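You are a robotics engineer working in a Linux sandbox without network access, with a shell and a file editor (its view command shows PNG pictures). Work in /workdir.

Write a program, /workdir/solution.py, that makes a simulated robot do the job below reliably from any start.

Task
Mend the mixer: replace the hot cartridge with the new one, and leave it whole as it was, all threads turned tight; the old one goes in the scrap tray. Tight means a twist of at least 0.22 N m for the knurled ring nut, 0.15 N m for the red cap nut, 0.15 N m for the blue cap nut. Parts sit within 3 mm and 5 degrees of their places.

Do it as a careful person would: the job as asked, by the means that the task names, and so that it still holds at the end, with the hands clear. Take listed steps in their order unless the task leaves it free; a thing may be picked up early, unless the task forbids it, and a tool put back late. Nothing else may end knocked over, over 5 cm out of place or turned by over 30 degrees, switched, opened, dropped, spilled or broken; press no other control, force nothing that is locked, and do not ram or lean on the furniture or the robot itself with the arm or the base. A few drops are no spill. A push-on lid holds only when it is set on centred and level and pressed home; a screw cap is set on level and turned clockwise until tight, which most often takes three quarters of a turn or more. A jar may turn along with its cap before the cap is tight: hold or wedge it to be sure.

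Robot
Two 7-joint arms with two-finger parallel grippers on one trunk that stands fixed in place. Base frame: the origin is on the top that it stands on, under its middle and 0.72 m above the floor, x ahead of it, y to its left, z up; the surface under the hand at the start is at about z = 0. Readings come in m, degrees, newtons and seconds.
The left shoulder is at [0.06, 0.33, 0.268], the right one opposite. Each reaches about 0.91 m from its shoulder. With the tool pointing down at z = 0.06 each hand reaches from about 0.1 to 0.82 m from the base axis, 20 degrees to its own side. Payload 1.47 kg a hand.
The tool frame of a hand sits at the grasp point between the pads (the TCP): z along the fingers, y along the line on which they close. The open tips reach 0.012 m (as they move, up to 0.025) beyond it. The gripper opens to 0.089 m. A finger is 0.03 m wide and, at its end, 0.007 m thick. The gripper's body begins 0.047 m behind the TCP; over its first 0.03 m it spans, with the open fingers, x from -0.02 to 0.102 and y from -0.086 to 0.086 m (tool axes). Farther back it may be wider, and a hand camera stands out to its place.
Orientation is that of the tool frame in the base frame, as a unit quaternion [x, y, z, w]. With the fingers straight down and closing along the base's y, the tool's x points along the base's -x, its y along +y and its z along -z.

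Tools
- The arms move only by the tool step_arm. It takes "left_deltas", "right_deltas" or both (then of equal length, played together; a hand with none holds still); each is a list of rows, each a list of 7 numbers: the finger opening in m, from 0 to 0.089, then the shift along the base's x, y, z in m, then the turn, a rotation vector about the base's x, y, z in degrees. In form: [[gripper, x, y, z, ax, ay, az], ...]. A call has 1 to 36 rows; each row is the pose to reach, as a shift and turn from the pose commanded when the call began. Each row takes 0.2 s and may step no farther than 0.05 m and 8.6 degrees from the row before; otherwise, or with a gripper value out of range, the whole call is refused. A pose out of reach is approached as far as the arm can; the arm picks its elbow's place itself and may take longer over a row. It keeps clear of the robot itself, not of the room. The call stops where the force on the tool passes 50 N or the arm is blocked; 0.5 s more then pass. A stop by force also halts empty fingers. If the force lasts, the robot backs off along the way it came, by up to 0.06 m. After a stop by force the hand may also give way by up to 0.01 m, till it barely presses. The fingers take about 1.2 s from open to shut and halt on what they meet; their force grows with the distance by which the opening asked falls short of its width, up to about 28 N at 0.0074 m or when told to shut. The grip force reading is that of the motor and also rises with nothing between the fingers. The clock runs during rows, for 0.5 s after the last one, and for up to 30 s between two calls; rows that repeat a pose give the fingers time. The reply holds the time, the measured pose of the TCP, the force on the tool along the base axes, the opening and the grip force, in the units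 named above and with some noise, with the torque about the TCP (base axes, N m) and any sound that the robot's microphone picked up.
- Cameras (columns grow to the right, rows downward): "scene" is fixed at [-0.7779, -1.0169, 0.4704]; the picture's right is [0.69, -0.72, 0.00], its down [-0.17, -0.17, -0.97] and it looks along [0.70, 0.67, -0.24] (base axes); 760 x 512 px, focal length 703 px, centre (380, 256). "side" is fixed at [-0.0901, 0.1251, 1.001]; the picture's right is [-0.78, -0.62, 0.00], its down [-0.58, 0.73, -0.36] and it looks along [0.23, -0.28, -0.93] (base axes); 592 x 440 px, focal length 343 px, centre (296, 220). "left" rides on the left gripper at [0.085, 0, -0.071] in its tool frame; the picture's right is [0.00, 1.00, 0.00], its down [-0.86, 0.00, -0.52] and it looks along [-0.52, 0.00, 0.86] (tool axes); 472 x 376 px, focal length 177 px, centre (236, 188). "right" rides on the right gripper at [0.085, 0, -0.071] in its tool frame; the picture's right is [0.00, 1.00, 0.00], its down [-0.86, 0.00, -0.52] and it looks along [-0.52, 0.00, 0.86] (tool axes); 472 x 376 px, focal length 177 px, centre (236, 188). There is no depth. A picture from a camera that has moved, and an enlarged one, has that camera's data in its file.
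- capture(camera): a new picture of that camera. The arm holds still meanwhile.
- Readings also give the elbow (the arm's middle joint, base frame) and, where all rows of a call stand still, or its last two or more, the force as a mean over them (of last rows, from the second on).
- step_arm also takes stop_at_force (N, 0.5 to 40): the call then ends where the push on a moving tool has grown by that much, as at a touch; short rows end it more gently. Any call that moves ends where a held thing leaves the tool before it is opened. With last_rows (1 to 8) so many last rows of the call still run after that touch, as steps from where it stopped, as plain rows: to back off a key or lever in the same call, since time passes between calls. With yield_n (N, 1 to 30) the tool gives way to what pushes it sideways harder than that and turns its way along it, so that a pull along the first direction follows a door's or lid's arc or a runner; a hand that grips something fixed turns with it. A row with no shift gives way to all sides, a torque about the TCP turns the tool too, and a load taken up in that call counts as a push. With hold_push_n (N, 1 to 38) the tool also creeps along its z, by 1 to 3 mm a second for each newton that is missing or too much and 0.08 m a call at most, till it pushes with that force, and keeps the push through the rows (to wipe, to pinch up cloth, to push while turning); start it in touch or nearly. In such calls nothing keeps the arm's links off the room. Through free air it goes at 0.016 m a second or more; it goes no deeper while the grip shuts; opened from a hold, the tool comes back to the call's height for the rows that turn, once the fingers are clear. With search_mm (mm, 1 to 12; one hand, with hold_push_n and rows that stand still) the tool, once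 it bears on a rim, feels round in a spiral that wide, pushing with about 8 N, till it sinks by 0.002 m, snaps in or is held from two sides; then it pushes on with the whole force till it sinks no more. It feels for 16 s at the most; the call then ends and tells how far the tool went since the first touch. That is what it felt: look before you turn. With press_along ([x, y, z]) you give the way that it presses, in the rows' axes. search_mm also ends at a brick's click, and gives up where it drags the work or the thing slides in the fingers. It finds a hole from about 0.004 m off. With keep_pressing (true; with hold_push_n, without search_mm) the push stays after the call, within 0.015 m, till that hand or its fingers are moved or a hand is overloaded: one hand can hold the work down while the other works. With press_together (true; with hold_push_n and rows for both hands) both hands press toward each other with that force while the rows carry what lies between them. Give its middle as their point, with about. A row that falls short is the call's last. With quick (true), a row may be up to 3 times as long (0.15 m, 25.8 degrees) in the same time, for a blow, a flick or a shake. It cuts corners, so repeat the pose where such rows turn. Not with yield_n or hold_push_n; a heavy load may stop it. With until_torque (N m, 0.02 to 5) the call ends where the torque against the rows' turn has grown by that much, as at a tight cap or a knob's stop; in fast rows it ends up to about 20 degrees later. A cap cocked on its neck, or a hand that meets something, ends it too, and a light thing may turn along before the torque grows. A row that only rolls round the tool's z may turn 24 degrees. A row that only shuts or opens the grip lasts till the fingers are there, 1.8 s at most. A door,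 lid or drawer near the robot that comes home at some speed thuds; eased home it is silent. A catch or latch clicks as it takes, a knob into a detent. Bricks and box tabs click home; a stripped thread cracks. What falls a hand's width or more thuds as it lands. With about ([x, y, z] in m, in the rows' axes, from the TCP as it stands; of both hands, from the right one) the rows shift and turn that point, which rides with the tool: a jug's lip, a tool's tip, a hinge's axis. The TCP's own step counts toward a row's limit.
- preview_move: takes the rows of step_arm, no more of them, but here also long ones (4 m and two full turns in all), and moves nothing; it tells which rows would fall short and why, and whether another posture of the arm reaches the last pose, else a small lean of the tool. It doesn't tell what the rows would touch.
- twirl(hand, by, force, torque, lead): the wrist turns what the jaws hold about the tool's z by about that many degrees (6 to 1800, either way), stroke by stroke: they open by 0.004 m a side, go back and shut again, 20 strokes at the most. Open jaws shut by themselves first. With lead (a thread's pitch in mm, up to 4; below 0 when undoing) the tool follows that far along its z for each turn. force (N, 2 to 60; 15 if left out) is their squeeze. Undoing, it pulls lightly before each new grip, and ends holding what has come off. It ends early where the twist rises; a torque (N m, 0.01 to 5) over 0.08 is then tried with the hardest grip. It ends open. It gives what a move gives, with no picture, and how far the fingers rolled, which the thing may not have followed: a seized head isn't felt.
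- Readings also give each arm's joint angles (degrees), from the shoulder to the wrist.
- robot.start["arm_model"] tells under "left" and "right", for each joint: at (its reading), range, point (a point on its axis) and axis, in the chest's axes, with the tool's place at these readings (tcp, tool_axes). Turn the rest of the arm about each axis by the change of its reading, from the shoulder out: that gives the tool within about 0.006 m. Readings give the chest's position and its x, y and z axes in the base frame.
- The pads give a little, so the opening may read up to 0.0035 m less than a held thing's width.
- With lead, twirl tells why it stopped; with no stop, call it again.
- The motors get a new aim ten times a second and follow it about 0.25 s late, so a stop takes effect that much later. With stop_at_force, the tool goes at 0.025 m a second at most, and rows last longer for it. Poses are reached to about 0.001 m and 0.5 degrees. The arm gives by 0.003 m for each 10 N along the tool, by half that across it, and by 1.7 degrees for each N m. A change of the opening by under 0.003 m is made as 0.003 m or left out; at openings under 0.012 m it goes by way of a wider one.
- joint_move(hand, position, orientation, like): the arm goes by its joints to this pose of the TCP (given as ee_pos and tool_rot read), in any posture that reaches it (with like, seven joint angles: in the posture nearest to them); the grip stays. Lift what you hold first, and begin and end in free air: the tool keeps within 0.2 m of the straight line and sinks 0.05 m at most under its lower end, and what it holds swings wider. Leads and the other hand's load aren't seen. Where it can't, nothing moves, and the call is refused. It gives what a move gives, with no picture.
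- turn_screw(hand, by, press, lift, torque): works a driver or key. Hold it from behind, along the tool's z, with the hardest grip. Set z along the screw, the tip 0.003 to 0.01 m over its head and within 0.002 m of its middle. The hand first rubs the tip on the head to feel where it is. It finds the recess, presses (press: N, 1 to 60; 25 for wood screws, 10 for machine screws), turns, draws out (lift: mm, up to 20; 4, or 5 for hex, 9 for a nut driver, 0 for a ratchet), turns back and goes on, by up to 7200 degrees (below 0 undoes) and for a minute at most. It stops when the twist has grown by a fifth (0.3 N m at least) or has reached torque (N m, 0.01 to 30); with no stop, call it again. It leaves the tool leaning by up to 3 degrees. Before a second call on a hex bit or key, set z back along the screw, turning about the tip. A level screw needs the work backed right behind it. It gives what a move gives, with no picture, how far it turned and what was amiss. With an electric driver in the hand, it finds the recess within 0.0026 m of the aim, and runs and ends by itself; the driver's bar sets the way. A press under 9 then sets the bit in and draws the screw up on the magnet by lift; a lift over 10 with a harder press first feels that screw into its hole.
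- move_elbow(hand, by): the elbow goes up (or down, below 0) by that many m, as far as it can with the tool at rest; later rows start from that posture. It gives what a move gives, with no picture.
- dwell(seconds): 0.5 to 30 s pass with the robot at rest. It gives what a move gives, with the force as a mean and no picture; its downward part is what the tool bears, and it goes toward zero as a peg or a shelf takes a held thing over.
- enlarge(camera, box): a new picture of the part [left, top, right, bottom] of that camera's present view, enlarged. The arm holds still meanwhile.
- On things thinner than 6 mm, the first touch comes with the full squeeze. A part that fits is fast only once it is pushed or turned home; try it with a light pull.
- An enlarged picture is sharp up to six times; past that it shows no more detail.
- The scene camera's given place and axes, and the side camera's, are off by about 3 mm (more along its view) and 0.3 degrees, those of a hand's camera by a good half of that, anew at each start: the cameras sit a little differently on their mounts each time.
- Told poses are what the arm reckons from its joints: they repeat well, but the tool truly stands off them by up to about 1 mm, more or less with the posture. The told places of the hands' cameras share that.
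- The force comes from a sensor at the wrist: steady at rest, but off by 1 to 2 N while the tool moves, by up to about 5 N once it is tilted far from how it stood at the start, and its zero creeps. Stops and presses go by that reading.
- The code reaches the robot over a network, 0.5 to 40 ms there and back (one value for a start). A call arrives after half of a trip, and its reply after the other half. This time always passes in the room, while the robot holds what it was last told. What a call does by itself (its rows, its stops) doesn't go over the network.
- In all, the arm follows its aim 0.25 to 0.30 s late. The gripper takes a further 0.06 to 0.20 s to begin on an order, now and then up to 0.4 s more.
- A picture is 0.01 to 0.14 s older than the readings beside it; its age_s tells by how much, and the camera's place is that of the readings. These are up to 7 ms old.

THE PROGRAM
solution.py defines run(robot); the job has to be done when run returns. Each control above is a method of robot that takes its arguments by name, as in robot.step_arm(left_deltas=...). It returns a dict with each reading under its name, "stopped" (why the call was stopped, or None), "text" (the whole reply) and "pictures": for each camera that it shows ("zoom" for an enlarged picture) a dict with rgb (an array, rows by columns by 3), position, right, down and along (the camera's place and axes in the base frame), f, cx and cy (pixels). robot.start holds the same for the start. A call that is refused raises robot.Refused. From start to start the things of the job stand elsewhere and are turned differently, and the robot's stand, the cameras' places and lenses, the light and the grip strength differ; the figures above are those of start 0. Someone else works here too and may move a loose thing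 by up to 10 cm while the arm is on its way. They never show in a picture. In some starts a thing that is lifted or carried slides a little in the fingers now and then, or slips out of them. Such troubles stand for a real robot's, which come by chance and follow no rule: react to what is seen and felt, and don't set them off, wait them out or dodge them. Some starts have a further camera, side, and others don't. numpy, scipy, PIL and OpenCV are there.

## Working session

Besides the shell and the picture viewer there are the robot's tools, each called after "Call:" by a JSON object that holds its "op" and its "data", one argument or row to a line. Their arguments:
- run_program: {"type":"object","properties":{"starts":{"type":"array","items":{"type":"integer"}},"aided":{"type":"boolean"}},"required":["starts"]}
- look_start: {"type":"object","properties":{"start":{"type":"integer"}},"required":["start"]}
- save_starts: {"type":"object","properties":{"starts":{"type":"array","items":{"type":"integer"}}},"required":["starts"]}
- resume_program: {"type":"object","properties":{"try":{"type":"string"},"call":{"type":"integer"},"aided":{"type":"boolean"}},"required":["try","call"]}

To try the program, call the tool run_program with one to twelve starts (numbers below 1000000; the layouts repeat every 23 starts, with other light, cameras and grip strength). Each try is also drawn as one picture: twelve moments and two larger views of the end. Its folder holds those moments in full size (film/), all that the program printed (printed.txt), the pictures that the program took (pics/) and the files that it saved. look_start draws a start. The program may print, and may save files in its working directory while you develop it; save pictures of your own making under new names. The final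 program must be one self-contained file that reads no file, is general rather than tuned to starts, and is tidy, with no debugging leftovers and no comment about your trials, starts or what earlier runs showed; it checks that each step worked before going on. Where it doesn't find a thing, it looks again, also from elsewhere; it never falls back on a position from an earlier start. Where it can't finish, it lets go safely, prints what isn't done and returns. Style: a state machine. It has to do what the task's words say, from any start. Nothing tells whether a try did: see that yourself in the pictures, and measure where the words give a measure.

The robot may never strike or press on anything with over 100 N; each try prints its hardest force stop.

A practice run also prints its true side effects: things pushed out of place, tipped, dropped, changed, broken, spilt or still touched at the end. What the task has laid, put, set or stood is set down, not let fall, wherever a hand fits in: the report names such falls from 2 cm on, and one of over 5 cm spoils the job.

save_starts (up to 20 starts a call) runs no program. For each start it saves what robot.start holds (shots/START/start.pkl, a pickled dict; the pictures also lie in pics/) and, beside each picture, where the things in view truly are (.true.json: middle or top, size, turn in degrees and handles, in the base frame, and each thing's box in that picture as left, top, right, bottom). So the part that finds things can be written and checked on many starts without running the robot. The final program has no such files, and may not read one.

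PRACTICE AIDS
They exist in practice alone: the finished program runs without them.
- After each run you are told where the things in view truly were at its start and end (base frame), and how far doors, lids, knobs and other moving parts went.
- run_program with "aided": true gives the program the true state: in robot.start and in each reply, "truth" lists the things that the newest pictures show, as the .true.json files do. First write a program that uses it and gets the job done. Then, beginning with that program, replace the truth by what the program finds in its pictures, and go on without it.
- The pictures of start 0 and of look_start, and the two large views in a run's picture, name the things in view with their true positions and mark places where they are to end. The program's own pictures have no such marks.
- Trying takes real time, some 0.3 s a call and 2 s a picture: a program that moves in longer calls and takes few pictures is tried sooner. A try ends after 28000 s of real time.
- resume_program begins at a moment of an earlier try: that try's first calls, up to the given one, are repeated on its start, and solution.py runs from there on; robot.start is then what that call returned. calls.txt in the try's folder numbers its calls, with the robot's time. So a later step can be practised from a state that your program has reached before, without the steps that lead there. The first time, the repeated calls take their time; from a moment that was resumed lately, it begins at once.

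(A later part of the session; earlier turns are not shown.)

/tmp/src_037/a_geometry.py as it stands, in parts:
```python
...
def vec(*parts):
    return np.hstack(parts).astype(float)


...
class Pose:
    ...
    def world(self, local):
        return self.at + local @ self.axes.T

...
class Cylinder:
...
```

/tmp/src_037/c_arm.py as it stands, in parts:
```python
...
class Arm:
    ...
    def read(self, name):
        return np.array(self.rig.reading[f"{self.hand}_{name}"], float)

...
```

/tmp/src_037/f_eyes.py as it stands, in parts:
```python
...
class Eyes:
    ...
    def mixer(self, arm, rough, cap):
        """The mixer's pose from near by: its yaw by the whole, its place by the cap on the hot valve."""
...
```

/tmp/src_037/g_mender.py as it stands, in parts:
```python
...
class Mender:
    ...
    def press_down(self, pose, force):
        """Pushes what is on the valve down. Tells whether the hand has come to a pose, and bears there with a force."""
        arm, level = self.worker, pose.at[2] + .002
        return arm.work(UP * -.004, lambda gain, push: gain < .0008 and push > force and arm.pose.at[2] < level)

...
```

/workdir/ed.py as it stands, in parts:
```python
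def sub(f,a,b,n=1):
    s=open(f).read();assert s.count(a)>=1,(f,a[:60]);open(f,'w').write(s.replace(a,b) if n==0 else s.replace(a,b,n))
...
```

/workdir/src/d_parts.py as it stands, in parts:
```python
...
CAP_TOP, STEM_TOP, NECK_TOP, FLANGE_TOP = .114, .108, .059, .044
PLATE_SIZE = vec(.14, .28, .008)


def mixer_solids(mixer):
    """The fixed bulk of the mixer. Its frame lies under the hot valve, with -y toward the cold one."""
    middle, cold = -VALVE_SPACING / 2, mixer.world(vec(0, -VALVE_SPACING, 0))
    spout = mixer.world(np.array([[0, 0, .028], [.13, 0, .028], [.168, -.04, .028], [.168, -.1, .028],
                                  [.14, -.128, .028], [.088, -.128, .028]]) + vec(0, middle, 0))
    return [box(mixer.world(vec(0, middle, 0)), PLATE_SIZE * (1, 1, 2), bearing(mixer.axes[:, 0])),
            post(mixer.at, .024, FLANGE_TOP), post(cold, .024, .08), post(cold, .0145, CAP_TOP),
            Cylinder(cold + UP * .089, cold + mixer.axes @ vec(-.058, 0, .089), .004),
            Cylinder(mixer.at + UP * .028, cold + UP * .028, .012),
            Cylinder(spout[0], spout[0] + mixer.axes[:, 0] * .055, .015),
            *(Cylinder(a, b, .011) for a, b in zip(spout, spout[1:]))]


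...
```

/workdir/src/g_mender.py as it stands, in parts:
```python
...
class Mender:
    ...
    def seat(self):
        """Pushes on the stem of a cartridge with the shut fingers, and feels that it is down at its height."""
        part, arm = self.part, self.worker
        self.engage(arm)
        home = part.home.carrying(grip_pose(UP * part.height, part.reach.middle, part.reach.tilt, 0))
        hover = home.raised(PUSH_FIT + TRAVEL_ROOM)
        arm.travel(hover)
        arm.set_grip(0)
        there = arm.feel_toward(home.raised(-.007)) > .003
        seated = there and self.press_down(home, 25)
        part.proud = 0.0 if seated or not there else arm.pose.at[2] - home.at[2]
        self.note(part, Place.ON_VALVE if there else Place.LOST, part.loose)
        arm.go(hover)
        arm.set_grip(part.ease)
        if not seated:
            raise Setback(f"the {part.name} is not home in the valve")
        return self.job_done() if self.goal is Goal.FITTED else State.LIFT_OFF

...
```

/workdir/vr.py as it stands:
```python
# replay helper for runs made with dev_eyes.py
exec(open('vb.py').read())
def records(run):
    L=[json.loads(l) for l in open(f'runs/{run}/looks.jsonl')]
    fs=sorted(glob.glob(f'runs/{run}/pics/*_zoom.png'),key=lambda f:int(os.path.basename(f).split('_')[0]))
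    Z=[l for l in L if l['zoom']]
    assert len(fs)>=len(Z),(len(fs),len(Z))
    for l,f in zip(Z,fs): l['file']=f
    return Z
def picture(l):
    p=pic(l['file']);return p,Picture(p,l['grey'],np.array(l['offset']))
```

```bash
cd /workdir && cat src/c_arm.py; cat t17.py t16.py mc3.py mc.py
```

```text
# ------------------------------------------------------------------------------ the arms' moves

WIDE_OPEN = 0.089
MAX_ROWS = 36
ROW_TURN = 8.4
FINGER_ROOM, PALM_ROOM, LINK_ROOM, BODY_ROOM = .001, .005, .02, .021
TRAVEL_ROOM, AMPLE_SLACK = .018, .012
JOINT_PLAY = 1.0
TUCKED = vec(-45, 0, 125, 0, 100)       # joints 2 to 6, with the hand drawn in and up
MOST_PUSH, SIDE_GIVE = 36.0, .00025     # N; m for each N


class Setback(Exception):
    """A step has not gone as it should."""


class Declined(Setback):
    """The robot has refused a call."""


class Slipped(Setback):
    """What the hand held has left it."""


class Rig:
    """The robot, its newest readings, and the solids that stand in its way, by name."""

    def __init__(self, robot):
        self.robot, self.reading = robot, robot.start
        self.solids = {"table": [Block([(vec(0, 0, 0), UP)])], "robot's feet": FEET}
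        self.arms = {hand: Arm(self, hand) for hand in SIDE}
        self.dice = np.random.default_rng(0)

    def call(self, control, **arguments):
        try:
            return getattr(self.robot, control)(**arguments)
        except self.robot.Refused as refusal:
            raise Declined(f"{control} was refused: {refusal}") from refusal

    def move(self, control, **arguments):
        self.reading = self.call(control, **arguments)
        return self.reading["stopped"]


class Arm:
    def __init__(self, rig, hand):
        self.rig, self.hand = rig, hand
        self.grip = WIDE_OPEN
        self.load = None
        self.stowed = False
        self.shunned = []       # poses that it has failed to get to
        self.aim = self.pose    # the pose last commanded, from which rows count

    def read(self, name):
        return np.array(self.rig.reading[f"{self.hand}_{name}"], float)

    @property
    def pose(self):
        return Pose(self.read("ee_pos"), Rotation.from_quat(self.read("tool_rot")).as_matrix())

    @property
    def posture(self):
        return self.read("joint angles")

    @property
    def opening(self):
        return float(np.clip(self.read("opening"), 0, WIDE_OPEN))

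    @property
    def force(self):
        return self.read("ft_force")

    @property
    def other(self):
        return self.rig.arms["left" if self.hand == "right" else "right"]

    def twist(self, about):
        """The torque on the tool about the upright line through a point."""
        return self.read("moment")[2] + np.cross(self.pose.at - about, self.force)[2]

    def balls(self):
        frames = link_frames(self.hand, self.posture)
        tool = np.vstack([finger_balls(self.opening), palm_balls(self.opening)])
        return np.vstack([arm_balls(self.hand, frames, LINK_BALLS)[0], placed(tool, *frames[-1])[0][::3]])

    # Planning

    def obstacles(self, ignore, room):
        """The things on the bench and the robot's body, with the other arm unless that will make way."""
        things = [solid for name, solids in self.rig.solids.items() if name not in ignore for solid in solids]
        other = self.other.balls()[:None if room or self.other.stowed else 2]
        return things, TRUNK + [Balls(other)]

    def hand_slack(self, at, axes, opening, ignore=(), room=0.0):
        """How much more room than it needs the hand has in each pose: below 0 it is too near."""
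        things, body = self.obstacles(ignore, room)
        tips = finger_balls(opening)
        if self.load and room:
            tips = np.vstack([tips, self.load.part.balls(self.load.pose)])
        fingers, palm = placed(tips, at, axes), placed(palm_balls(opening), at, axes)
        return np.min([gap(fingers, things) - max(FINGER_ROOM, room), gap(palm, things) - max(PALM_ROOM, room),
                       gap(np.hstack([fingers[:, ::3], palm]), body) - BODY_ROOM - room / 2], axis=0)

    def link_slack(self, postures, opening, ignore=(), room=0.0):
        """The same for the links of the arm in each posture."""
        things, body = self.obstacles(ignore, room)
        frames = link_frames(self.hand, postures)
        links, own = arm_balls(self.hand, frames, (2, 3, 4, 5)), arm_balls(self.hand, frames, (0, 1))
        outer = np.hstack([placed(palm_balls(opening), *frames[-1]), links[:, -8:]])
        folded = length(outer[:, :, None, :3] - own[:, None, :, :3]) - outer[:, :, None, 3] - own[:, None, :, 3]
        return np.min([gap(links, things) - LINK_ROOM, gap(links, body) - BODY_ROOM - room / 2,
                       folded.min(axis=(1, 2)) - BODY_ROOM], axis=0)

    def slack(self, postures, opening, room=0.0):
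        return np.minimum(self.hand_slack(*link_frames(self.hand, postures)[-1], opening, room=room),
                          self.link_slack(postures, opening, room=room))

    def slack_along(self, ways, opening, ignore=(), room=0.0):
        """The least slack on each of several ways (lists of poses), and the posture at each one's start.

        Joints need some play too, a degree of which counts as a millimetre.
        """
        slack, postures = np.ones(len(ways)), np.zeros((len(ways), 7))
        for check_links in (False, True):
            for step in reversed(range(len(ways[0]))):
                left = np.flatnonzero(slack >= 0)
                poses = [ways[k][step] for k in left]
                if not poses:
                    break
                if check_links:
                    postures[left], reached = solve_postures(self.hand, poses)
                    play = np.minimum(postures[left] - JOINT_LOW, JOINT_HIGH - postures[left]).min(axis=1)
                    found = np.minimum(np.where(reached, (play - JOINT_PLAY) / 1000, -1),
                                       self.link_slack(postures[left], opening, ignore, room))
                else:
                    found = self.hand_slack(*stacked(poses), opening, ignore, room)
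                slack[left] = np.minimum(slack[left], found)
        return slack, postures

    def easiest(self, ways, opening, costs=0.0, roomy=False):
        """The number of the way that has ample room and is quickest to get to, or None.

        With roomy, a way has to start where there is room to travel.
        """
        slack, postures = self.slack_along(ways, opening)
        slack[[any(way[-1].apart(pose) < .015 for pose in self.shunned) for way in ways]] = -1
        if roomy and slack.max() >= 0:
            slack[slack >= 0] = np.minimum(slack[slack >= 0], self.slack(postures[slack >= 0], opening, TRAVEL_ROOM))
        effort = length(postures - self.posture) / 30000 + costs
        merit = np.where(slack >= 0, np.minimum(slack, AMPLE_SLACK) - effort, -np.inf)
        return int(np.argmax(merit)) if slack.max() >= 0 else None

    def route(self, goal):
        """Postures that lead to the goal, clear of everything. A load is kept as low as it can be."""
        ends = link_frames(self.hand, np.array([self.posture, goal]))[-1][0]
        for headroom in (.025, .08, 1) if self.load else (1,):
            way = self.route_under(ends[:, 2].max() + headroom, goal)
            if way:
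                return way
        raise Setback(f"the {self.hand} arm finds no clear way")

    def route_under(self, ceiling, goal):
        start, dice = self.posture, self.rig.dice
        least = min(0, *self.slack(np.array([start, goal]), self.opening, room=TRAVEL_ROOM)) - .002

        def low(postures):
            return link_frames(self.hand, postures)[-1][0][:, 2] < ceiling

        def clear(a, b):
            steps = np.linspace(a, b, int(np.abs(a - b).max() / 2.5) + 2)
            return low(steps).all() and self.slack(steps, self.opening, room=TRAVEL_ROOM).min() >= least

        if clear(start, goal):
            return [goal]
        from_start, from_goal = [], []
        for spread, tuck in ((6, 0), (10, 0), (14, 0), (6, .5), (3, 1), (20, 0), (30, .3), (45, 0)):
            vias = start + (goal - start) * dice.uniform(0, 1, (1500, 1))
            vias[:, 1:6] += (TUCKED - vias[:, 1:6]) * tuck
            vias = np.clip(vias + dice.normal(0, spread, vias.shape), JOINT_LOW, JOINT_HIGH)
            vias = vias[low(vias)][:200]
            vias = vias[self.slack(vias, self.opening, room=1.5 * TRAVEL_ROOM) >= 0] if len(vias) else []
            for via in sorted(vias, key=lambda v: length(v - start) + length(v - goal))[:15]:
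                out, back = clear(start, via), clear(via, goal)
                if out and back:
                    return [via, goal]
                for other in (from_goal if out else from_start if back else [])[-4:]:
                    if clear(via, other):
                        return [via, other, goal] if out else [other, via, goal]
                if out or back:
                    (from_start if out else from_goal).append(via)
        return None

    def legs(self, start, end):
        """The way between two postures, cut into legs along which the tool goes nearly straight."""
        track = link_frames(self.hand, np.linspace(start, end, 13))[-1][0]
        bow = length(track - np.linspace(track[0], track[-1], 13)).max()
        sag = min(track[0, 2], track[-1, 2]) - track[:, 2].min()
        if bow < .12 and sag < .025 and np.abs(end - start).max() < 150:
            return [end]
        middle = (start + end) / 2
        return self.legs(start, middle) + self.legs(middle, end)

    # Moving

    def move(self, control, **arguments):
        stopped = self.rig.move(control, **arguments)
        if self.load and ("left the tool" in (stopped or "") or not self.holds(self.load.width)):
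            self.aim = self.pose
            raise Slipped(f"the {self.load.part.name} slipped from the fingers")
        return stopped

    @contextmanager
    def attempt(self, pose):
        """Wraps the steps that lead to a pose, so that another one is chosen if they go wrong."""
        try:
            yield
        except Setback:
            self.shunned.append(pose)
            raise

    def holds(self, width):
        return width - min(.0045, width / 2) < self.opening < width + .003

    def take_posture(self, goal):
        """Goes through free air to a posture, or at least to the pose that the tool has in it."""
        for _ in range(6):
            way = []
            for via in self.route(goal):
                way += self.legs(way[-1] if way else self.posture, via)
            while way:
                posture = way.pop(0)
                if not self.swing(posture):
                    if np.abs(posture - self.posture).max() > 40:
                        way[:0] = [(self.posture + posture) / 2, posture]
                        continue
                    self.trace(posture)
                if way and np.abs(posture - self.posture).max() > 20:
                    break
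            else:
                return
        raise Setback(f"the {self.hand} arm does not get through")

    def swing(self, posture):
        """Moves the joints straight to a posture. Near its own body the robot declines to."""
        pose = tool_pose(self.hand, posture)
        try:
            stopped = self.move("joint_move", hand=self.hand, position=pose.at.tolist(), like=posture.tolist(),
                                orientation=Rotation.from_matrix(pose.axes).as_quat().tolist())
        except Declined:
            return False
        self.aim = self.pose if stopped else pose
        if stopped:
            raise Setback(stopped)
        return True

    def trace(self, posture):
        """Takes the tool along the way that it would go if the joints went straight to a posture."""
        poses = [self.aim]
        for step in np.linspace(self.posture, posture, 4)[1:]:
            poses += self.line(poses[-1], tool_pose(self.hand, step), .035)
        stopped = self.play([(pose, self.grip) for pose in poses[1:]])
        if stopped:
            raise Setback(stopped)

    def travel(self, pose):
        """Goes through free air to a pose."""
        postures, reached = solve_postures(self.hand, [pose])
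        if not reached[0]:
            raise Setback(f"the {self.hand} arm does not reach there")
        self.take_posture(postures[0])

    def rows(self, steps, about=None):
        """The rows of step_arm for steps of (pose, opening)."""
        start = self.aim
        point = start.local(start.at if about is None else about)
        return [vec(opening, pose.world(point) - start.world(point), turn_between(start.axes, pose.axes)).tolist()
                for pose, opening in steps]

    def play(self, steps, about=None, **options):
        """Runs through the steps in one call. Tells why it stopped, or None."""
        options[f"{self.hand}_deltas"] = self.rows(steps, about)
        if about is not None:
            options["about"] = (about - self.aim.at).tolist()
        track = [self.aim] + [pose for pose, _ in steps]
        stopped = self.move("step_arm", **options)
        self.aim, self.grip = steps[-1]
        if stopped and "row's line" in stopped:
            track = [a.toward(b, share) for a, b in zip(track, track[1:]) for share in np.linspace(0, 1, 11)]
            self.aim = min(track, key=self.pose.apart)
        elif stopped or "hold_push_n" in options or self.pose.apart(self.aim) > .012 and length(self.force) < 5:
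            self.aim = self.pose
        return stopped

    def line(self, start, end, stride):
        count = max(length(end.at - start.at) / stride, length(turn_between(start.axes, end.axes)) / ROW_TURN)
        count = max(1, int(np.ceil(count)))
        return [start.toward(end, (k + 1) / count) for k in range(count)]

    def glide(self, pose, stride=.025, **options):
        """Goes straight to a pose, stride a row. Tells why it stopped, or None."""
        poses = self.line(self.aim, pose, stride)
        for first in range(0, len(poses), MAX_ROWS):
            stopped = self.play([(p, self.grip) for p in poses[first:first + MAX_ROWS]], **options)
            if stopped:
                return stopped
        return None

    def go(self, pose, stride=.025):
        """Goes straight to a pose, with nothing expected in the way."""
        if self.glide(pose, stride) or self.pose.apart(pose) > .004:
            raise Setback(f"the {self.hand} hand did not get where it was sent")

    def feel_toward(self, pose, force=4):
        """Creeps toward a pose until the hand bears on something. Tells how far short of it that is."""
        stops = []
        while len(stops) < 6 and self.glide(pose, .004, stop_at_force=force):
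            stops.append(self.pose.at)
            if len(stops) > 1 and length(stops[-1] - stops[-2]) < .001:
                break
        return length(pose.at - self.pose.at)

    def work(self, step, done):
        """Works something tight along step by step, keeping to the line but giving way to what pushes the hand aside.

        Goes on until done(gain of the last step, push) or the greatest push. Tells whether it is done.
        """
        way, rest, start, finished = unit(step), self.force, self.pose.at, False
        for _ in range(24):
            before = self.pose.at
            aside = (self.force - rest) * SIDE_GIVE + (start - before) * .7
            self.play([(self.aim.moved(step + aside - way * (aside @ way)), self.grip)] * 3)
            push = (rest - self.force) @ way
            finished = done((self.pose.at - before) @ way, push)
            if finished or push > MOST_PUSH:
                break
        self.play([(self.pose, self.grip)] * 2)
        return finished

        self.grip = opening
        self.move("step_arm", **{f"{self.hand}_deltas": [[opening, 0, 0, 0, 0, 0, 0]]})

    def let_go(self, opening):
        self.load = None
        self.set_grip(opening)


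exec(open('vr.py').read())
run='037_start167';Z=[l for l in records(run) if l['tag'].startswith('spot') and l['n']>35];mid=vec(.065,.15,0);ims=[];seen=[]
for l in Z:
    p,P=picture(l);c=P.project(mid+vec(.13,-.064,.028))
    if not(150<c[0]<320 and 110<c[1]<270) or any(length(P.eye-s)<.05 for s in seen): continue
    seen.append(P.eye);res=.0004
    X,Y=np.meshgrid(np.arange(.04,.21,res),np.arange(.03,-.16,-res));pts=np.dstack([X,Y,X*0+.028])+mid
    im=cv2.remap(np.clip(p['rgb']*1.5,0,255).astype(np.uint8),P.project(pts),None,cv2.INTER_CUBIC)[...,::-1].copy()
    S=[s for s in mixer_solids(standing(vec(.065,.225,0)))[1:]];d=np.min([s.distance(pts) for s in S],0);im[np.abs(d)<.0002]=(0,255,0);ims.append(im);print(P.eye-mid)
cv2.imwrite('/tmp/m.png',np.hstack(ims[:3]))
exec(open('mc3.py').read().split("if __name__=='__main__':\n  if sys")[0])
import re;out=[]
for r in sorted(glob.glob('runs/029_*')+glob.glob('runs/03*')):
    log=open(r+'/log.txt').read();g=re.search(r'neither hand gets at the (.*)',log)
    if not g: continue
    name=g[1];k=int(r.split('start')[1])%23
    S=[x for x in re.findall(rf"E (?:spot|locate) {name} \[(.*?)\] x(\S+) z\[(.*?)\] score (\S+)",log[:g.start()]) if float(x[3])>.42][-1]
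    at=vec([float(x) for x in S[0].split()]);z=unit(vec([float(x) for x in S[2].split()]))
    m=setup(k);i=[p.name for p in m.parts].index(name);p=prepare(m,i)
    if i==4: m.jobs=[(Goal.SCRAPPED,p)];m.rig.solids['old cartridge']=[]
    pose=standing(at,float(S[1])) if z[2]>.9 else Pose(at,turn(UP*bearing(z))@turn(vec(0,np.degrees(np.arccos(z[2])),0)))
    m.note(p,Place.ON_BENCH,pose);a=m.picker(p)
    X=pose.world(skin(p));near=sorted((round(min(s.distance(X).min() for s in ss)*1000),nm) for nm,ss in {**m.rig.solids,'column':column('left')+column('right')}.items() if ss and nm not in(p.name,'table'))[:2]
    print(r[5:],k,name,p.middle-m.mid,z,near,a and (a.hand,m.plan_pick(p,a,pose).use.name),flush=True)
    if not a: out.append((k,i,'real',at,pose.axes))
pickle.dump(out,open('/tmp/bad_real.pkl','wb'))
"""fixed falls: which are out of reach? mc3.py make | run [v] """
exec(open('mc.py').read().split("if __name__")[0])
def prepare(m,i):
    for j,o in enumerate(m.parts):
        m.rig.solids[o.name]=o.solids(o.home) if (j>i and j<5) else [];o.place=Place.ON_VALVE
    m.jobs=[(Goal.FITTED,m.parts[i])];return m.parts[i]
if __name__=='__main__':
  if sys.argv[1]=='make':
    bad=[(k,m.parts.index(p),str(kind),pose.at,pose.axes) for k,m,p,kind,pose in cases() if not m.picker(p)]
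    pickle.dump(bad,open('/tmp/bad.pkl','wb'));print(len(bad))
  else:
    MS={};n=0;t=time.time()
    for c,(k,i,kind,at,axes) in enumerate(pickle.load(open('/tmp/bad.pkl','rb'))):
        m=MS[k]=MS.get(k) or setup(k);p=prepare(m,i);pose=Pose(at,axes);m.note(p,Place.ON_BENCH,pose);t0=time.time();a=m.picker(p);n+=not a
        X=pose.world(skin(p));near=sorted((round(min(s.distance(X).min() for s in ss)*1000),nm) for nm,ss in {**m.rig.solids,'column':column('left')+column('right')}.items() if ss and nm not in(p.name,'table'))[:2]
        if not a and 'v' in sys.argv: print(c,k,p.name,kind,p.middle-m.mid,round(bearing(pose.axes[:,0 if p.rod else 2])),near,round(time.time()-t0))
    print('unreachable',n,round(time.time()-t))
"""How often can a fallen part be got at?"""
import pickle,json,glob,time,sys,os,cv2
import numpy as np;np.set_printoptions(precision=3,suppress=True,linewidth=200)
for f in sorted(glob.glob('src/[a-g]_*.py')): exec(compile(open(f).read(),f,'exec'))
def things(k):
    T={}
    for j in (k+23,k):
        for f in glob.glob(f'shots/{j}/pics/*.true.json'):
            for t in json.load(open(f))['things']: T[t['name']]=t
    return T
class Kin:
    class Refused(Exception): pass
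    def __init__(s,k): s.start=pickle.load(open(f'shots/{k}/start.pkl','rb'))
def setup(k):
    R=Kin(k);m=Mender(R);T=things(k);ty=T['scrap tray']['centre'][1];mixer=standing(vec(.065,ty+.375,0))
    m.tray=standing(vec(.235,ty,0));L=T['leaflet'];y=L['yaw']+90;rack=standing(vec(.235,ty+.6,0))
    m.leaflet=standing(vec(L['centre'][:2],0)-heading(y)*.0985,y)
    m.rig.solids.update(tray=tray_solids(m.tray),leaflet=leaflet_solids(m.leaflet),rack=rack_solids(rack))
    m.place_mixer(mixer);mid=mixer.world(vec(0,-.075,0))
    near,m.worker=sorted(m.rig.arms.values(),key=lambda arm:length(shoulder(arm.hand)-mid));m.arm=m.worker
    m.eyes.floors={'plate':(standing(mid),PLATE_SIZE),'tray':(m.tray,vec(TRAY_SIZE[:2],TRAY_FLOOR)),'rack':(rack,RACK_SIZE)}
    m.eyes.bare_spots=lambda:np.array([(x,y,0) for x in np.arange(.16,.44,.02) for y in np.arange(-.6,.6,.02) if abs(y-mid[1])<.6])
    m.rig.reading=dict(m.rig.reading)
    for a in m.rig.arms.values():
        q=solve_postures(a.hand,[ready_pose(a)])[0][0] if a is m.worker else vec(BEHIND,0);p=tool_pose(a.hand,q);a.stowed=a is not m.worker;a.aim=p
        m.rig.reading.update({a.hand+'_ee_pos':p.at,a.hand+'_tool_rot':Rotation.from_matrix(p.axes).as_quat(),a.hand+'_joint angles':q})
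    m.plan_work();m.mid=mid;return m
def skin(p):
    pts=[circle(UP*z,p.radius if z<=CARTRIDGE_BODY or p.width==2*p.radius else .004,12) for z in np.linspace(0,p.height,7)]
    if p.rod: pts.append(line((0,0,.009),(p.rod,0,.009)))
    return np.vstack(pts)
def clear(m,p,pose):
    S=[s for n,ss in m.rig.solids.items() if n!=p.name for s in ss]+POLE+column('left')+column('right')
    X=pose.world(skin(p));return min(s.distance(X).min() for s in S)>-.0006
def fall(m,p,rng):
    while True:
        pt=vec(rng.uniform(.02,.34),m.mid[1]+rng.uniform(-.35,.22),0);fl=m.eyes.floor(pt);P=resting_poses(p,fl)
        kind='lie' if 'cart' in p.name else 'up' if p.rod else rng.choice(['up','down','lie'])
        pose=P[rng.integers(len(P))] if p.rod else P[0] if kind=='up' else P[1] if kind=='down' else P[rng.integers(2,len(P))]
        if not clear(m,p,pose): continue
        d=unit(np.cross(UP,pose.axes[:,2])) if kind=='lie' else heading(rng.uniform(0,360))
        for _ in range(int(rng.uniform(0,.1 if kind=='lie' else .04)/.002)):
            q=pose.moved(d*.002)
            if not clear(m,p,q) or m.eyes.floor(q.world(UP*p.height/2))[2]!=fl[2]: break
            pose=q
        if pose.at[0]>-.03: return kind,pose
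def cases(layouts=(2,8,0,13),n=12):
    rng=np.random.default_rng(0)
    for k in layouts:
        m=setup(k)
        for i,p in enumerate(m.parts):
            if i==4: continue
            for j,o in enumerate(m.parts): 
                m.rig.solids[o.name]=o.solids(o.home) if (j>i and j<5) else []
                o.place=Place.ON_VALVE
            m.jobs=[(Goal.FITTED,p)]
            for _ in range(n*(2 if i==5 else 1)):
                kind,pose=fall(m,p,rng);m.note(p,Place.ON_BENCH,pose);yield k,m,p,kind,pose
if __name__=='__main__':
    from collections import Counter
    C=Counter();N=Counter();t=time.time();bad=[]
    for k,m,p,kind,pose in cases():
        a=m.picker(p);N[p.name,kind]+=1
        if not a: C[p.name,kind]+=1;bad.append((k,p.name,kind,pose.world(UP*p.height/2)-m.mid,round(bearing(pose.axes[:,0 if p.rod else 2]))))
    print({k:f'{C[k]}/{N[k]}' for k in N},sum(C.values()),sum(N.values()),time.time()-t)
    if 'v' in sys.argv: [print(*b) for b in bad]
```

```bash
cd /workdir && cat src/e_vision.py
```

```text
# ------------------------------------------------------------------------- pictures and shapes

FAINT_EDGE = .04    # an edge of this strength counts half
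SURE = .42          # a match that scores more is taken for the thing
LIKELY = .5         # with more than this, it is no use to look farther off
CERTAIN = .6        # with more than this, it is no use to look for a better one


def ramp(value, none, full):
    return np.clip((value - none) / (full - none), 0, 1)


def colour_maps(tone):
    """How much each pixel looks like each material. Its tone is the log of its colour over a grey."""
    red, blue, light = tone[..., 0] - tone[..., 1], tone[..., 2] - tone[..., 1], tone.max(axis=-1)
    warm, purple = red - blue, red + blue
    grey = ramp(np.hypot(red, blue), .17, .1)
    return {"red": ramp(purple, .3, .5) * ramp(red, .2, .4),
            "blue": ramp(warm, -.25, -.55),
            "brass": ramp(purple, -.15, -.4) * ramp(red, 0, .1),
            "green": ramp(purple, -.1, -.2) * ramp(red, .1, 0),
            "orange": ramp(red, .38, .48) * ramp(np.abs(purple - .25), .4, .25),
            "wood": ramp(warm, .1, .18) * ramp(red, .55, .4) * ramp(np.abs(purple - .1), .3, .2),
            "chrome": grey * ramp(light, -1.4, -.9),
            "white": grey * ramp(light, -.7, -.35),
            "slate": grey * ramp(light, -.2, -.5),
            "lit": ramp(light, -.75, -.45),
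            "dark": ramp(light, -.4, -.8)}


def line(start, end, count=6):
    return np.linspace(vec(start), vec(end), count + 1)


def circle(middle, radius, count=24):
    angles = np.linspace(0, 2 * np.pi, count + 1)
    return middle + radius * np.column_stack([np.cos(angles), np.sin(angles), 0 * angles])


def rectangle(size, height):
    corners = np.array([(1, 1, 0), (-1, 1, 0), (-1, -1, 0), (1, -1, 0), (1, 1, 0)]) * vec(size[:2], 0) / 2 + UP * height
    return np.vstack([line(a, b)[:-1] for a, b in zip(corners, corners[1:])] + [corners[:1]])


def grid(reach, step):
    """Level shifts, step apart, that cover a square."""
    ticks = np.arange(-round(reach / step), round(reach / step) + 1) * step
    return np.array([(x, y, 0) for x in ticks for y in ticks])


def in_sight(points, eye, solids, far=.08):
    """Which points have none of the solids in front of them."""
    rays = points[:, None] + unit(eye - points)[:, None] * np.linspace(0, far ** .5, 14)[:, None] ** 2
    return np.min([solid.distance(rays).min(axis=1) for solid in solids] + [np.ones(len(points))], axis=0) > -.0004


def strokes_of(edges):
    return np.vstack([np.stack([edge[:-1], edge[1:]], axis=1) for edge in edges])


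def all_of(scores):
    """A score that is high only where all of these are."""
    return np.exp(np.log(np.maximum(scores, .01)).mean(axis=0))


class Marks:
    """What a thing looks like in its own frame: strokes along its edges, and points of known colours.

    Those that its own solids hide from the eye are left out. Each group of key edges has to be seen.
    """

    def __init__(self, edges, patches, eye=UP, solids=(), keys=()):
        outlines = [strokes_of(group) for group in (edges, *keys)]
        self.outlines = [strokes[in_sight(strokes.mean(axis=1), eye, solids)] for strokes in outlines]
        self.patches = {}
        for colour, points in patches:
            points = points[in_sight(points, eye, solids)]
            if len(points):
                self.patches[colour] = np.vstack([self.patches.get(colour, points[:0]), points])


class Picture:
    def __init__(self, shot, grey, offset):
        lens = np.array([[shot["f"], 0, shot["cx"] - .5], [0, shot["f"], shot["cy"] - .5], [0, 0, 1]])
        self.view = lens @ np.array([shot["right"], shot["down"], shot["along"]])
        self.eye, self.focal_length = vec(shot["position"]) + offset, shot["f"]
        self.tone = np.log(cv2.GaussianBlur(np.float32(shot["rgb"]), (0, 0), .7) / np.float32(grey) + .03)
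        self.colours, self.edge_maps = colour_maps(self.tone), {}

    def project(self, points):
        rays = np.float32((points - self.eye) @ self.view.T)
        return rays[..., :2] / np.maximum(rays[..., 2:], 1e-3)

    def sample(self, image, points):
        """The values of an image at a table of points; 0 outside it."""
        return cv2.remap(image, self.project(points), None, cv2.INTER_LINEAR)

    def edges(self, blur):
        """For each pixel a vector as long as its edge is clear (up to 1), at twice that edge's angle."""
        blur = 2 ** (round(2 * np.log2(max(blur, .7))) / 2)
        if blur not in self.edge_maps:
            down, right = np.gradient(cv2.GaussianBlur(self.tone, (0, 0), blur) * np.float32(blur), axis=(0, 1))
            xx, yy, xy = ((a * b).mean(axis=-1) for a, b in ((right, right), (down, down), (right, down)))
            nearby = cv2.dilate(xx + yy, np.ones((2 * round(1.5 * blur) + 1,) * 2))
            self.edge_maps[blur] = np.dstack([yy - xx, -2 * xy]) / (nearby + FAINT_EDGE ** 2)[..., None]
        return self.edge_maps[blur]

    def clarity(self, strokes, pose, shifts, step):
        """How clearly, up to 1, each stroke is seen as an edge at each shift; and its share of their length."""
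        strokes = pose.world(strokes)
        right, down = np.diff(self.project(strokes), axis=1)[:, 0].T
        lengths = np.hypot(right, down) + 1e-6
        wanted = np.column_stack([right ** 2 - down ** 2, 2 * right * down]) / lengths[:, None] ** 2
        blur = step / 2 * self.focal_length / length(pose.at - self.eye)
        seen = self.sample(self.edges(blur), strokes.mean(axis=1) + shifts[:, None])
        return np.einsum("snk,nk->sn", seen, wanted), lengths / lengths.sum()

    def match(self, marks, pose, shifts, step):
        """How well, from 0 to 1, both the edges and the colours of a thing are seen at each shift."""
        edges = [np.dot(*self.clarity(strokes, pose, shifts, step)) for strokes in marks.outlines if len(strokes)]
        colours = [self.sample(self.colours[colour], pose.world(points) + shifts[:, None]).mean(axis=1)
                   for colour, points in marks.patches.items()] or [.3]
        return np.sqrt(all_of(edges or [np.zeros(len(shifts))]) * all_of(colours))

    def shows_ring(self, pose, radius):
        """How clearly the greater part of a round edge is seen."""
        rings = [strokes_of([circle(np.zeros(3), radius + error, 36)]) for error in (-.0003, 0, .0003)]
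        return max(np.median(self.clarity(ring, pose, grid(.0005, .0005), .0005)[0], axis=1).max() for ring in rings)


@dataclass(frozen=True)
class Sighting:
    score: float
    pose: Pose

    @property
    def sure(self):
        """Its pose, if there is no doubt about it."""
        return self.pose if self.score > SURE else None


def best_of(sightings):
    return max(sightings, key=lambda sighting: sighting.score, default=Sighting(0.0, None))


def fit(pictures, shape, poses, reach, step):
    """The best match of a shape within reach of any of the poses. shape(eye, up) gives its marks."""
    shifts, sightings = grid(reach, step), []
    for pose in poses:
        scores = [picture.match(shape(pose.local(picture.eye), pose.axes[2]), pose, shifts, step) for picture in pictures]
        scores = np.linalg.norm(scores, ord=4, axis=0)
        sightings.append(Sighting(scores.max(), pose.moved(shifts[scores.argmax()])))
    return best_of(sightings)


def refine(pictures, shape, pose, step, radius=None, pivot=np.zeros(3)):
    """Makes a match finer and finer. A thing that reaches out to a radius is also turned."""
    while True:
        yaws = np.degrees(step / radius) * np.arange(-2, 3) if radius else [0]
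        sighting = fit(pictures, shape, [pose.turned(UP * yaw, pose.world(pivot)) for yaw in yaws], 2 * step, step)
        pose, step = sighting.pose, step / 2
        if step < .00015:
            return sighting


@dataclass(frozen=True)
class Look:
    bands: list                 # (top, radius, colour), from the foot up
    holes: tuple = (0, 0)       # the radii of the holes in its foot and its top
    inner: tuple = ()           # the radius and the height of a hole that is seen through its open foot

    @property
    def colour(self):
        return self.bands[-1][2]


LOOKS = {
    "red cap nut": Look([(.0145, .012, "red")], (.0044, 0)),
    "lever": Look([(.0175, .014, "chrome")], (.0045, .0045)),
    "shroud": Look([(.0325, .023, "chrome")], (.0195, .0047), (.0056, .033)),
    "ring nut": Look([(.0255, .019, "brass")], (.0158, .0077), (.0083, .023)),
    "old cartridge": Look([(.008, .01, None), (.037, .01, "green"), (.047, .007, None), (.078, .004, "green")]),
    "new cartridge": Look([(.008, .01, "red"), (.037, .01, "brass"), (.047, .007, "red"), (.078, .004, "brass")]),
}


def rod_lines(part, eye, offsets):
    """Lines along a lever's rod, so far from its axis as the eye sees it."""
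    across = unit(np.cross(vec(1, 0, 0), eye - UP * ROD_HEIGHT))
    return [line((part.radius + .003, 0, ROD_HEIGHT), (part.rod, 0, ROD_HEIGHT), 10) + across * offset
            for offset in offsets]


def rod_shape(lever, eye, up):
    """A chrome rod shows streaks of light along its length."""
    lines = rod_lines(lever, eye, np.linspace(-.0025, .0025, 5))
    return Marks(lines, [("chrome", lines[2])])


def hole_rims(part, eye):
    """The rims of the holes that the eye sees, all drawn on the end that faces it."""
    look, from_top = LOOKS[part.name], int(eye[2] > 0)
    if abs(unit(eye)[2]) < .3 or not look.holes[from_top]:
        return []
    rims = [circle(UP * part.height * from_top, look.holes[from_top])]
    if look.inner and not from_top:
        radius, height = look.inner
        rims.append(eye + (circle(UP * height, radius) - eye) * eye[2] / (eye[2] - height))
    return [rim for rim in rims if length(rim[:, :2]).max() < look.holes[from_top] + .0001]


def part_shape(part, eye, up):
    """Upright sides of chrome and upright ends of brass mirror the bench, so their colour is not looked for.

    Lying chrome is told from anything else that is pale by its two rims and the streaks between them.
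    """
    look = LOOKS[part.name]
    edges, patches, solids, bottom, toward, stands = [], [], [], 0.0, bearing(eye), abs(up[2]) > .7
    for top, radius, colour in look.bands:
        solids.append(Cylinder(UP * bottom, UP * top, radius))
        mirror = colour == "chrome" and stands
        for height, outward, hole in zip((bottom, top), (-1, 1), look.holes):
            if not mirror or outward * up[2] > 0:
                edges.append(circle(UP * height, radius))
            if outward * unit(eye)[2] > .3 and (stands or colour not in ("chrome", "brass")):
                rings = [(hole + radius) / 2] + [ring for ring in (.25 * radius, .8 * radius) if ring > hole]
                patches += [(colour, circle(UP * height, ring, 8)) for ring in rings]
                if part.cupped and outward == 1 and up[2] > .7:
                    patches.append(("lit", circle(UP * height, rings[0] if hole else rings[1], 8)))
        if not mirror:
            side = line(UP * bottom, UP * top)
            edges += [side + heading(toward + angle) * radius for angle in (-90, 90)]
            if length(unit(eye)[:2]) > .35:
                patches += [(shade, side[1:-1] + heading(toward + angle) * radius) for angle in (-25, 0, 25)
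                            for shade in ((colour, "lit") if colour == "chrome" else (colour,))]
        bottom = top
    for rim in hole_rims(part, eye):
        edges.append(rim)
        if stands and np.ptp(rim[:, 0]) < part.radius:
            patches.append(("dark", (rim[::6] + 2 * rim[1:].mean(axis=0)) / 3))
    if part.rod:
        edges += rod_lines(part, eye, (-.0025, .0025))
        patches += [(shade, rod_lines(part, eye, [0])[0] + UP * ROD_RADIUS / 2) for shade in ("chrome", "lit")]
    keys = []
    if look.colour == "chrome" and not stands:
        streaks = [side[1:-1] + heading(toward + angle) * part.radius for angle in range(-60, 61, 10)]
        keys = [edges[:1], edges[1:2], streaks]
    return Marks(edges, [patch for patch in patches if patch[0]], eye, solids, keys)


def mixer_shape(eye, up):
    caps = [vec(0, y, CAP_TOP - .002) for y in (0, -VALVE_SPACING)]
    middle = vec(0, -VALVE_SPACING / 2, 0)
    return Marks([middle + rectangle(PLATE_SIZE, PLATE_SIZE[2])] + [circle(cap - UP * .003, .012, 12) for cap in caps],
                 [("red", circle(caps[0], .006, 6)), ("blue", circle(caps[1], .006, 6)),
                  ("white", middle + rectangle(PLATE_SIZE - .03, PLATE_SIZE[2]))])


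def tray_shape(eye, up):
    rim = TRAY_SIZE[2]
    beyond = eye + (rectangle(TRAY_SIZE + .012, rim) - eye) * eye[2] / (eye[2] - rim)
    return Marks([rectangle(TRAY_SIZE - .003, rim), rectangle(TRAY_SIZE - .007, 0)],
                 [("orange", rectangle(TRAY_SIZE - .014, rim)), ("wood", beyond)],
                 eye, [box(UP * rim / 2, TRAY_SIZE - (.007, .007, 0))])


def rack_shape(eye, up):
    cups = [circle(vec(0, y, CUP_TOP), CUP_RADIUS - .001, 12) for y in CUP_PLACES]
    return Marks([rectangle(RACK_SIZE, RACK_SIZE[2])] + cups,
                 [("slate", rectangle(RACK_SIZE - .014, RACK_SIZE[2])), ("wood", rectangle(RACK_SIZE + .03, 0))])


def leaflet_shape(eye, up):
    half, slope = vec(0, LEAFLET_WIDTH / 2, 0), vec(LEAFLET_LEAN, 0, LEAFLET_HEIGHT) / 2
    front = line(-half, half, 20)
    ends = [line(half * side, half * side + slope, 12) for side in (-1, 1)]
    beside = [line(half * side, half * side + slope * (1, 1, side * eye[1] < half[1]), 20) for side in (-1.06, 1.06)]
    return Marks([front] + 2 * ends,
                 [("white", points * (1, .95, 1)) for points in ends + [front + slope * .08]]
                 + [("wood", points) for points in beside + [front - vec(.012, 0, 0)]])


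def resting_poses(part, floor):
    """The ways in which a part can rest on a floor, with its middle over a point."""
    yaws = range(0, 360, 10 if part.rod else 15)
    if part.rod:
        return [standing(floor, yaw) for yaw in yaws]
    upturned = [part.reversed(standing(floor))] if part.cupped else []
    return [standing(floor)] + upturned + [laid(part, floor, vec(1, 0, 0), yaw, 90) for yaw in yaws]
```

```bash
cd /workdir && cat src/f_eyes.py
```

```text
# -------------------------------------------------------------------------------------- the eyes

PALM = np.s_[-31:-4, 150:320]   # where a hand's camera sees the grey of its own gripper
TILE = .04
LEANS = (25, 40), (55, 70), (110, 125), (140, 155)
END_ON = .55                    # the least cosine at which the end of a part is seen well
MOUTH = .26                     # a ring that is clearer than this is the mouth in its foot


class Eyes:
    """Finds things in the pictures of the hands' cameras."""

    def __init__(self, rig):
        self.rig = rig
        self.greys, self.overviews = {}, {}
        self.offsets = {hand: np.zeros(3) for hand in SIDE}     # of a camera from its told place, in the tool's axes
        self.floors = {}                                        # the poses and sizes of low, flat things
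        self.doubts = []                                        # parts, and places where they were missed
        self.gauge = None                                       # the tool's axes when it last saw the valve

    def picture(self, arm, shot):
        return Picture(shot, self.greys[arm.hand], arm.pose.axes @ self.offsets[arm.hand])

    def close_up(self, arm, point, reach):
        """An enlarged picture of what lies within reach of a point."""
        overview, tool = self.overviews[arm.hand]
        point, size = tool.world(arm.pose.local(point)), np.array(overview.tone.shape[1::-1])
        span = overview.project(point + np.vstack([np.eye(3), -np.eye(3)]) * reach)
        half = size * min(.5, (np.ptp(span, axis=0) / size).max() / 2)
        middle = np.clip(span.mean(axis=0), half, size - half)
        reply = self.rig.call("enlarge", camera=arm.hand, box=[round(x) for x in vec(middle - half, middle + half)])
        return self.picture(arm, reply["pictures"]["zoom"])

    def survey(self):
        """Where the mixer, the tray, the leaflet and the rack stand, seen from high above."""
        for hand, arm in self.rig.arms.items():
            shot = self.rig.call("capture", camera=hand)["pictures"][hand]
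            self.greys.setdefault(hand, np.median(shot["rgb"][PALM], axis=(0, 1)))
            self.overviews[hand] = self.picture(arm, shot), arm.pose
        mixer = self.find(mixer_shape, range(-30, 31, 6), .008, .15, vec(0, -VALVE_SPACING / 2, 0))
        tray = self.find(tray_shape, range(0, 180, 12), .01, .085)
        leaflet = self.find(leaflet_shape, range(-48, 49, 4), .012, .25)
        rack = self.find(rack_shape, range(0, 180, 10), .008, .09)
        self.floors = {"plate": (mixer and mixer.moved(mixer.axes[:, 1] * -VALVE_SPACING / 2), PLATE_SIZE),
                       "tray": (tray, vec(TRAY_SIZE[:2], TRAY_FLOOR)), "rack": (rack, RACK_SIZE),
                       "leaflet": (leaflet and leaflet.moved(leaflet.axes[:, 0] * LEAFLET_DEPTH / 2),
                                   vec(LEAFLET_DEPTH, LEAFLET_WIDTH, LEAFLET_FOOT))}
        return mixer, tray, leaflet, rack

    def find(self, shape, yaws, step, radius, middle=np.zeros(3)):
        """The pose of a big thing anywhere on the bench, or None."""
        poses = [standing(vec(.24, y, 0), yaw) for y in (-.42, 0, .42) for yaw in yaws]
        rough = fit([overview for overview, _ in self.overviews.values()], shape, poses, .22, step).pose
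        pictures = [self.close_up(arm, rough.world(middle), radius + .03) for arm in self.rig.arms.values()]
        return refine(pictures, shape, rough, step, radius, middle).sure

    def mixer(self, arm, rough, cap):
        """The mixer's pose from near by: its yaw by the whole, its place by the cap on the hot valve."""
        middle = vec(0, -VALVE_SPACING / 2, 0)
        whole = refine([self.close_up(arm, rough.world(middle), .17)], mixer_shape, rough, .004, .15, middle).pose
        picture = self.close_up(arm, whole.world(UP * CAP_TOP), .04)
        found = refine([picture], partial(part_shape, cap), whole.raised(cap.seat), .003).sure
        self.gauge = arm.pose.axes
        return found and found.raised(-cap.seat)

    def correct(self, arm, error):
        """Takes into account how far the valve truly is from where the arm's camera showed it."""
        self.offsets[arm.hand] = self.offsets[arm.hand] + error @ self.gauge

    def tray(self, arm, rough):
        picture = self.close_up(arm, rough.at, .2)
        rough = fit([picture], tray_shape, [rough.turned(UP * yaw, rough.at) for yaw in range(0, 180, 12)], .12, .01).pose
        tray = refine([picture], tray_shape, rough, .008, .085).sure
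        self.floors["tray"] = tray, self.floors["tray"][1]
        return tray

    def in_tray(self, part, arm, tray):
        """Whether enough of a part's colour is seen inside the tray."""
        picture, shifts = self.close_up(arm, tray.at, .1), grid(TRAY_SIZE[1] / 2, .001)
        inside = tray.world(shifts[np.abs(shifts[:, 0]) < TRAY_SIZE[0] / 2] + UP * TRAY_SIZE[2] / 2)
        return picture.sample(picture.colours[LOOKS[part.name].colour], inside[None]).sum() > 250

    def floor(self, point):
        """The point under a point on which a part would rest there."""
        tops = [size[2] for pose, size in self.floors.values()
                if pose and np.all(np.abs(pose.local(point))[:2] < size[:2] / 2 + .005)]
        return vec(point[:2], max(tops, default=0))

    def part_picture(self, part, arm, middle):
        return self.close_up(arm, middle, max(part.height / 2, part.rod, part.radius) + .025)

    def locate(self, part, arm, point):
        """The best sighting of a part that rests with its middle near a point."""
        middle, shape, floor = UP * part.height / 2, partial(part_shape, part), self.floor(point)
        picture = self.part_picture(part, arm, floor + middle)
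        rough = [fit([picture], shape, [pose], TILE / 2, .0025) for pose in resting_poses(part, floor)]
        upright = [sighting for sighting in rough if not part.rod and abs(sighting.pose.axes[2, 2]) > .7]
        sightings = []
        for sighting in upright + sorted(rough[len(upright):], key=lambda sighting: -sighting.score)[:4]:
            pose, ray = sighting.pose, picture.eye - sighting.pose.world(middle)
            pose = pose.moved(ray / ray[2] * (self.floor(pose.world(middle)) - floor)[2])
            radius = part.rod or (max(part.height / 2, part.radius) if abs(pose.axes[2, 2]) < .7 else None)
            sightings.append(refine([picture], shape, pose, .002, radius, middle))
        best = best_of(Sighting(sighting.score * self.credit(part, sighting.pose, picture.eye), sighting.pose)
                       for sighting in sightings)
        if SURE / 3 < best.score < LIKELY and not part.rod:
            best = best_of([best, self.leaning(part, picture, floor)])
        return Sighting(best.score, self.right_way_round(part, picture, best.pose)) if part.cupped else best

    def leaning(self, part, picture, floor):
        """The best sighting of a part that has one end on a floor and the other against something."""
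        shape, side, middle = partial(part_shape, part), vec(1, 0, 0), UP * part.height / 2
        props = self.screens(*self.rig.solids.keys() - {"table", part.name}) + TRUNK
        rough = [fit([picture], shape, [laid(part, floor, side, yaw, lean) for lean in leans], TILE, .004)
                 for yaw in range(0, 360, 15) for leans in LEANS]
        sightings = []
        for sighting in sorted(rough, key=lambda sighting: -sighting.score):
            if len(sightings) == 4 or min(prop.distance(part.skin(sighting.pose)).min() for prop in props) > .01:
                continue
            for step in (.003, .0015, .0007, .0003):
                axis, turns = sighting.pose.axes[:, 2], np.degrees(step / part.height * 2) * np.arange(-2, 3)
                poses = [laid(part, vec(sighting.pose.world(middle)[:2], floor[2]), side, yaw, lean)
                         for yaw in bearing(axis) + turns for lean in np.degrees(np.arccos(axis[2])) + turns]
                sighting = fit([picture], shape, poses, 2 * step, step)
            propped = min(prop.distance(part.skin(sighting.pose)).min() for prop in props) < .004
            sightings.append(Sighting(.9 * propped * sighting.score * self.credit(part, sighting.pose, picture.eye),
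                                      sighting.pose))
        return best_of(sightings)

    def right_way_round(self, part, picture, pose):
        """Tells the ends of a cupped part apart by the mouth in its foot. In doubt, it points as it did."""
        middle, lies = UP * part.height / 2, abs(pose.axes[2, 2]) < .7
        poses = [refine([picture], partial(part_shape, part), end, .001, part.radius * lies, middle).pose
                 for end in (pose, part.reversed(pose))]
        toward = unit(picture.eye - pose.world(middle))
        foot_first, top_first = sorted(poses, key=lambda end: end.axes[:, 2] @ toward)
        expected = top_first.axes[:, 2] @ part.pose.axes[:, 2]
        if top_first.axes[:, 2] @ toward < END_ON:
            return top_first if expected > 0 else foot_first
        mouth = picture.shows_ring(foot_first, LOOKS[part.name].holes[0])
        return foot_first if mouth > MOUTH + .08 * expected else top_first

    def end_on(self, part, arm):
        """The pose of a cupped part, the right way round, from a look at one of its ends."""
        seen = self.right_way_round(part, self.part_picture(part, arm, part.middle), part.pose)
        return part.pose if seen.axes[:, 2] @ part.pose.axes[:, 2] > 0 else part.reversed(part.pose)

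    def credit(self, part, pose, eye):
        """How far a sighting is to be believed: a part is not seen off the bench, behind or inside
        anything, and less so where it has been missed before."""
        middle = pose.world(UP * part.height / 2)
        screens = self.screens("mixer", "neck", "leaflet", "rack", "robot's feet", "walls") + TRUNK
        depth = -min(solid.distance(part.skin(pose)).min() for solid in self.screens("mixer", "neck", "rack", "robot's feet"))
        misses = sum(other is part and length((point - middle)[:2]) < .025 for other, point in self.doubts)
        there = self.on_bench(middle) and in_sight(middle[None], eye, screens, .15)[0]
        return there * ramp(depth, .012, .003) * .88 ** misses

    def on_bench(self, points):
        return self.floors["plate"][0].local(points)[..., 0] > BENCH_EDGE

    def screens(self, *names):
        return [solid for name in names for solid in self.rig.solids[name]]

    def still_there(self, part, arm):
        """Whether a part is where it was last seen, as far as the fingers let the camera see it."""
        picture = self.part_picture(part, arm, part.middle)
        sighting = refine([picture], partial(part_shape, part), part.pose, .003)
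        return sighting.score > SURE * .6 and sighting.pose.apart(part.pose) < .008

    def spot(self, part, arm, point, reach):
        """The best sighting of a part within reach of a point."""
        picture, shape = self.close_up(arm, point * (1, 1, 0), reach), partial(part_shape, part)
        colour, tiles = picture.colours[LOOKS[part.name].colour], grid(reach, TILE) + vec(point[:2], part.radius)
        tiles = tiles[in_sight(tiles, picture.eye, self.screens("leaflet", "walls"), .3) & self.on_bench(tiles)]
        tiles = tiles[picture.sample(colour, tiles[:, None] + grid(TILE, .002)).max(axis=1) > .7]
        rough = [fit([picture], shape, resting_poses(part, self.floor(tile)), TILE / 2, .004) for tile in tiles]
        tried, best = [], best_of([])
        for sighting in sorted(rough, key=lambda sighting: -sighting.score):
            middle = sighting.pose.world(UP * part.height / 2)
            if sighting.score < SURE / 6 or len(tried) == 5 or best.score > CERTAIN:
                break
            apart = all(length((middle - other)[:2]) > TILE / 2 for other in tried)
            if apart and in_sight(middle[None], picture.eye, self.screens("mixer", "neck") + TRUNK, .15)[0]:
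                tried.append(middle)
                best = best_of([best, self.locate(part, arm, middle)])
        return best

    def rod_yaw(self, lever, arm):
        """The way that the rod of the lever on the valve points, or None."""
        picture = self.close_up(arm, lever.home.world(vec(lever.rod / 2, 0, ROD_HEIGHT)), .05)
        shape = partial(rod_shape, lever)
        poses = [lever.home.turned(UP * yaw, lever.home.at) for yaw in range(-40, 41, 2)]
        pose = refine([picture], shape, fit([picture], shape, poses, .002, .001).pose, .0006, lever.rod / 2,
                      vec(lever.rod * .7, 0, 0)).sure
        return pose and bearing(pose.axes[:, 0])

    def bare_spots(self):
        """The places where the bench was seen to be bare."""
        spots = np.array([(x, y, 0) for x in np.arange(.16, .44, .02) for y in np.arange(-.6, .6, .02)])
        bare = [overview.sample(overview.colours["wood"], spots[:, None] + grid(.02, .004)).mean(axis=1)
                for overview, _ in self.overviews.values()]
        return spots[np.max(bare, axis=0) > .9]
```

```bash
cd /workdir && python - <<'E'
exec(open('ed.py').read())
sub(G,"seated = there and self.press_down(home, 25)","seated = there and self.press_down(home, 12)")
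sub(P,'''    spout = mixer.world(np.array([[0, 0, .028], [.13, 0, .028], [.168, -.04, .028], [.168, -.1, .028],
                                  [.14, -.128, .028], [.088, -.128, .028]]) + vec(0, middle, 0))''','''    spout = mixer.world(np.array([vec(x, y + middle, .028) for x, y in SPOUT]))''')
sub(P,'''*(Cylinder(a, b, .011) for a, b in zip(spout, spout[1:]))]''','''Cylinder(*spout[-2:], .011), *(Cylinder(a, b, .0098) for a, b in zip(spout, spout[1:]))]''')
sub(P,'''PLATE_SIZE = vec(.14, .28, .008)
''','''PLATE_SIZE = vec(.14, .28, .008)
SPOUT = ((0, 0), (.115, 0), (.143, -.012), (.16, -.032), (.166, -.05), (.166, -.102), (.157, -.122), (.138, -.131),
         (.108, -.131), (.087, -.131))
''')
E
cat ed.py; python t17.py
```

```text
def sub(f,a,b,n=1):
    s=open(f).read();assert s.count(a)>=1,(f,a[:60]);open(f,'w').write(s.replace(a,b) if n==0 else s.replace(a,b,n))
def between(f,a,b,new):
    s=open(f).read();i=s.index(a);j=s.index(b,i);open(f,'w').write(s[:i]+new+s[j:])
G='src/a_geometry.py';B='src/b_model.py';A='src/c_arm.py';P='src/d_parts.py';V='src/e_vision.py';M='src/g_mender.py'
[ 0.056 -0.038  0.3  ]
[ 0.207 -0.039  0.3  ]
[ 0.141 -0.018  0.299]
[ 0.291 -0.018  0.299]
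[0.141 0.131 0.3  ]Traceback (most recent call last):
  File "<stdin>", line 2, in <module>
  File "<string>", line 2, in sub
AssertionError: ('src/a_geometry.py', 'seated = there and self.press_down(home, 25)')
```

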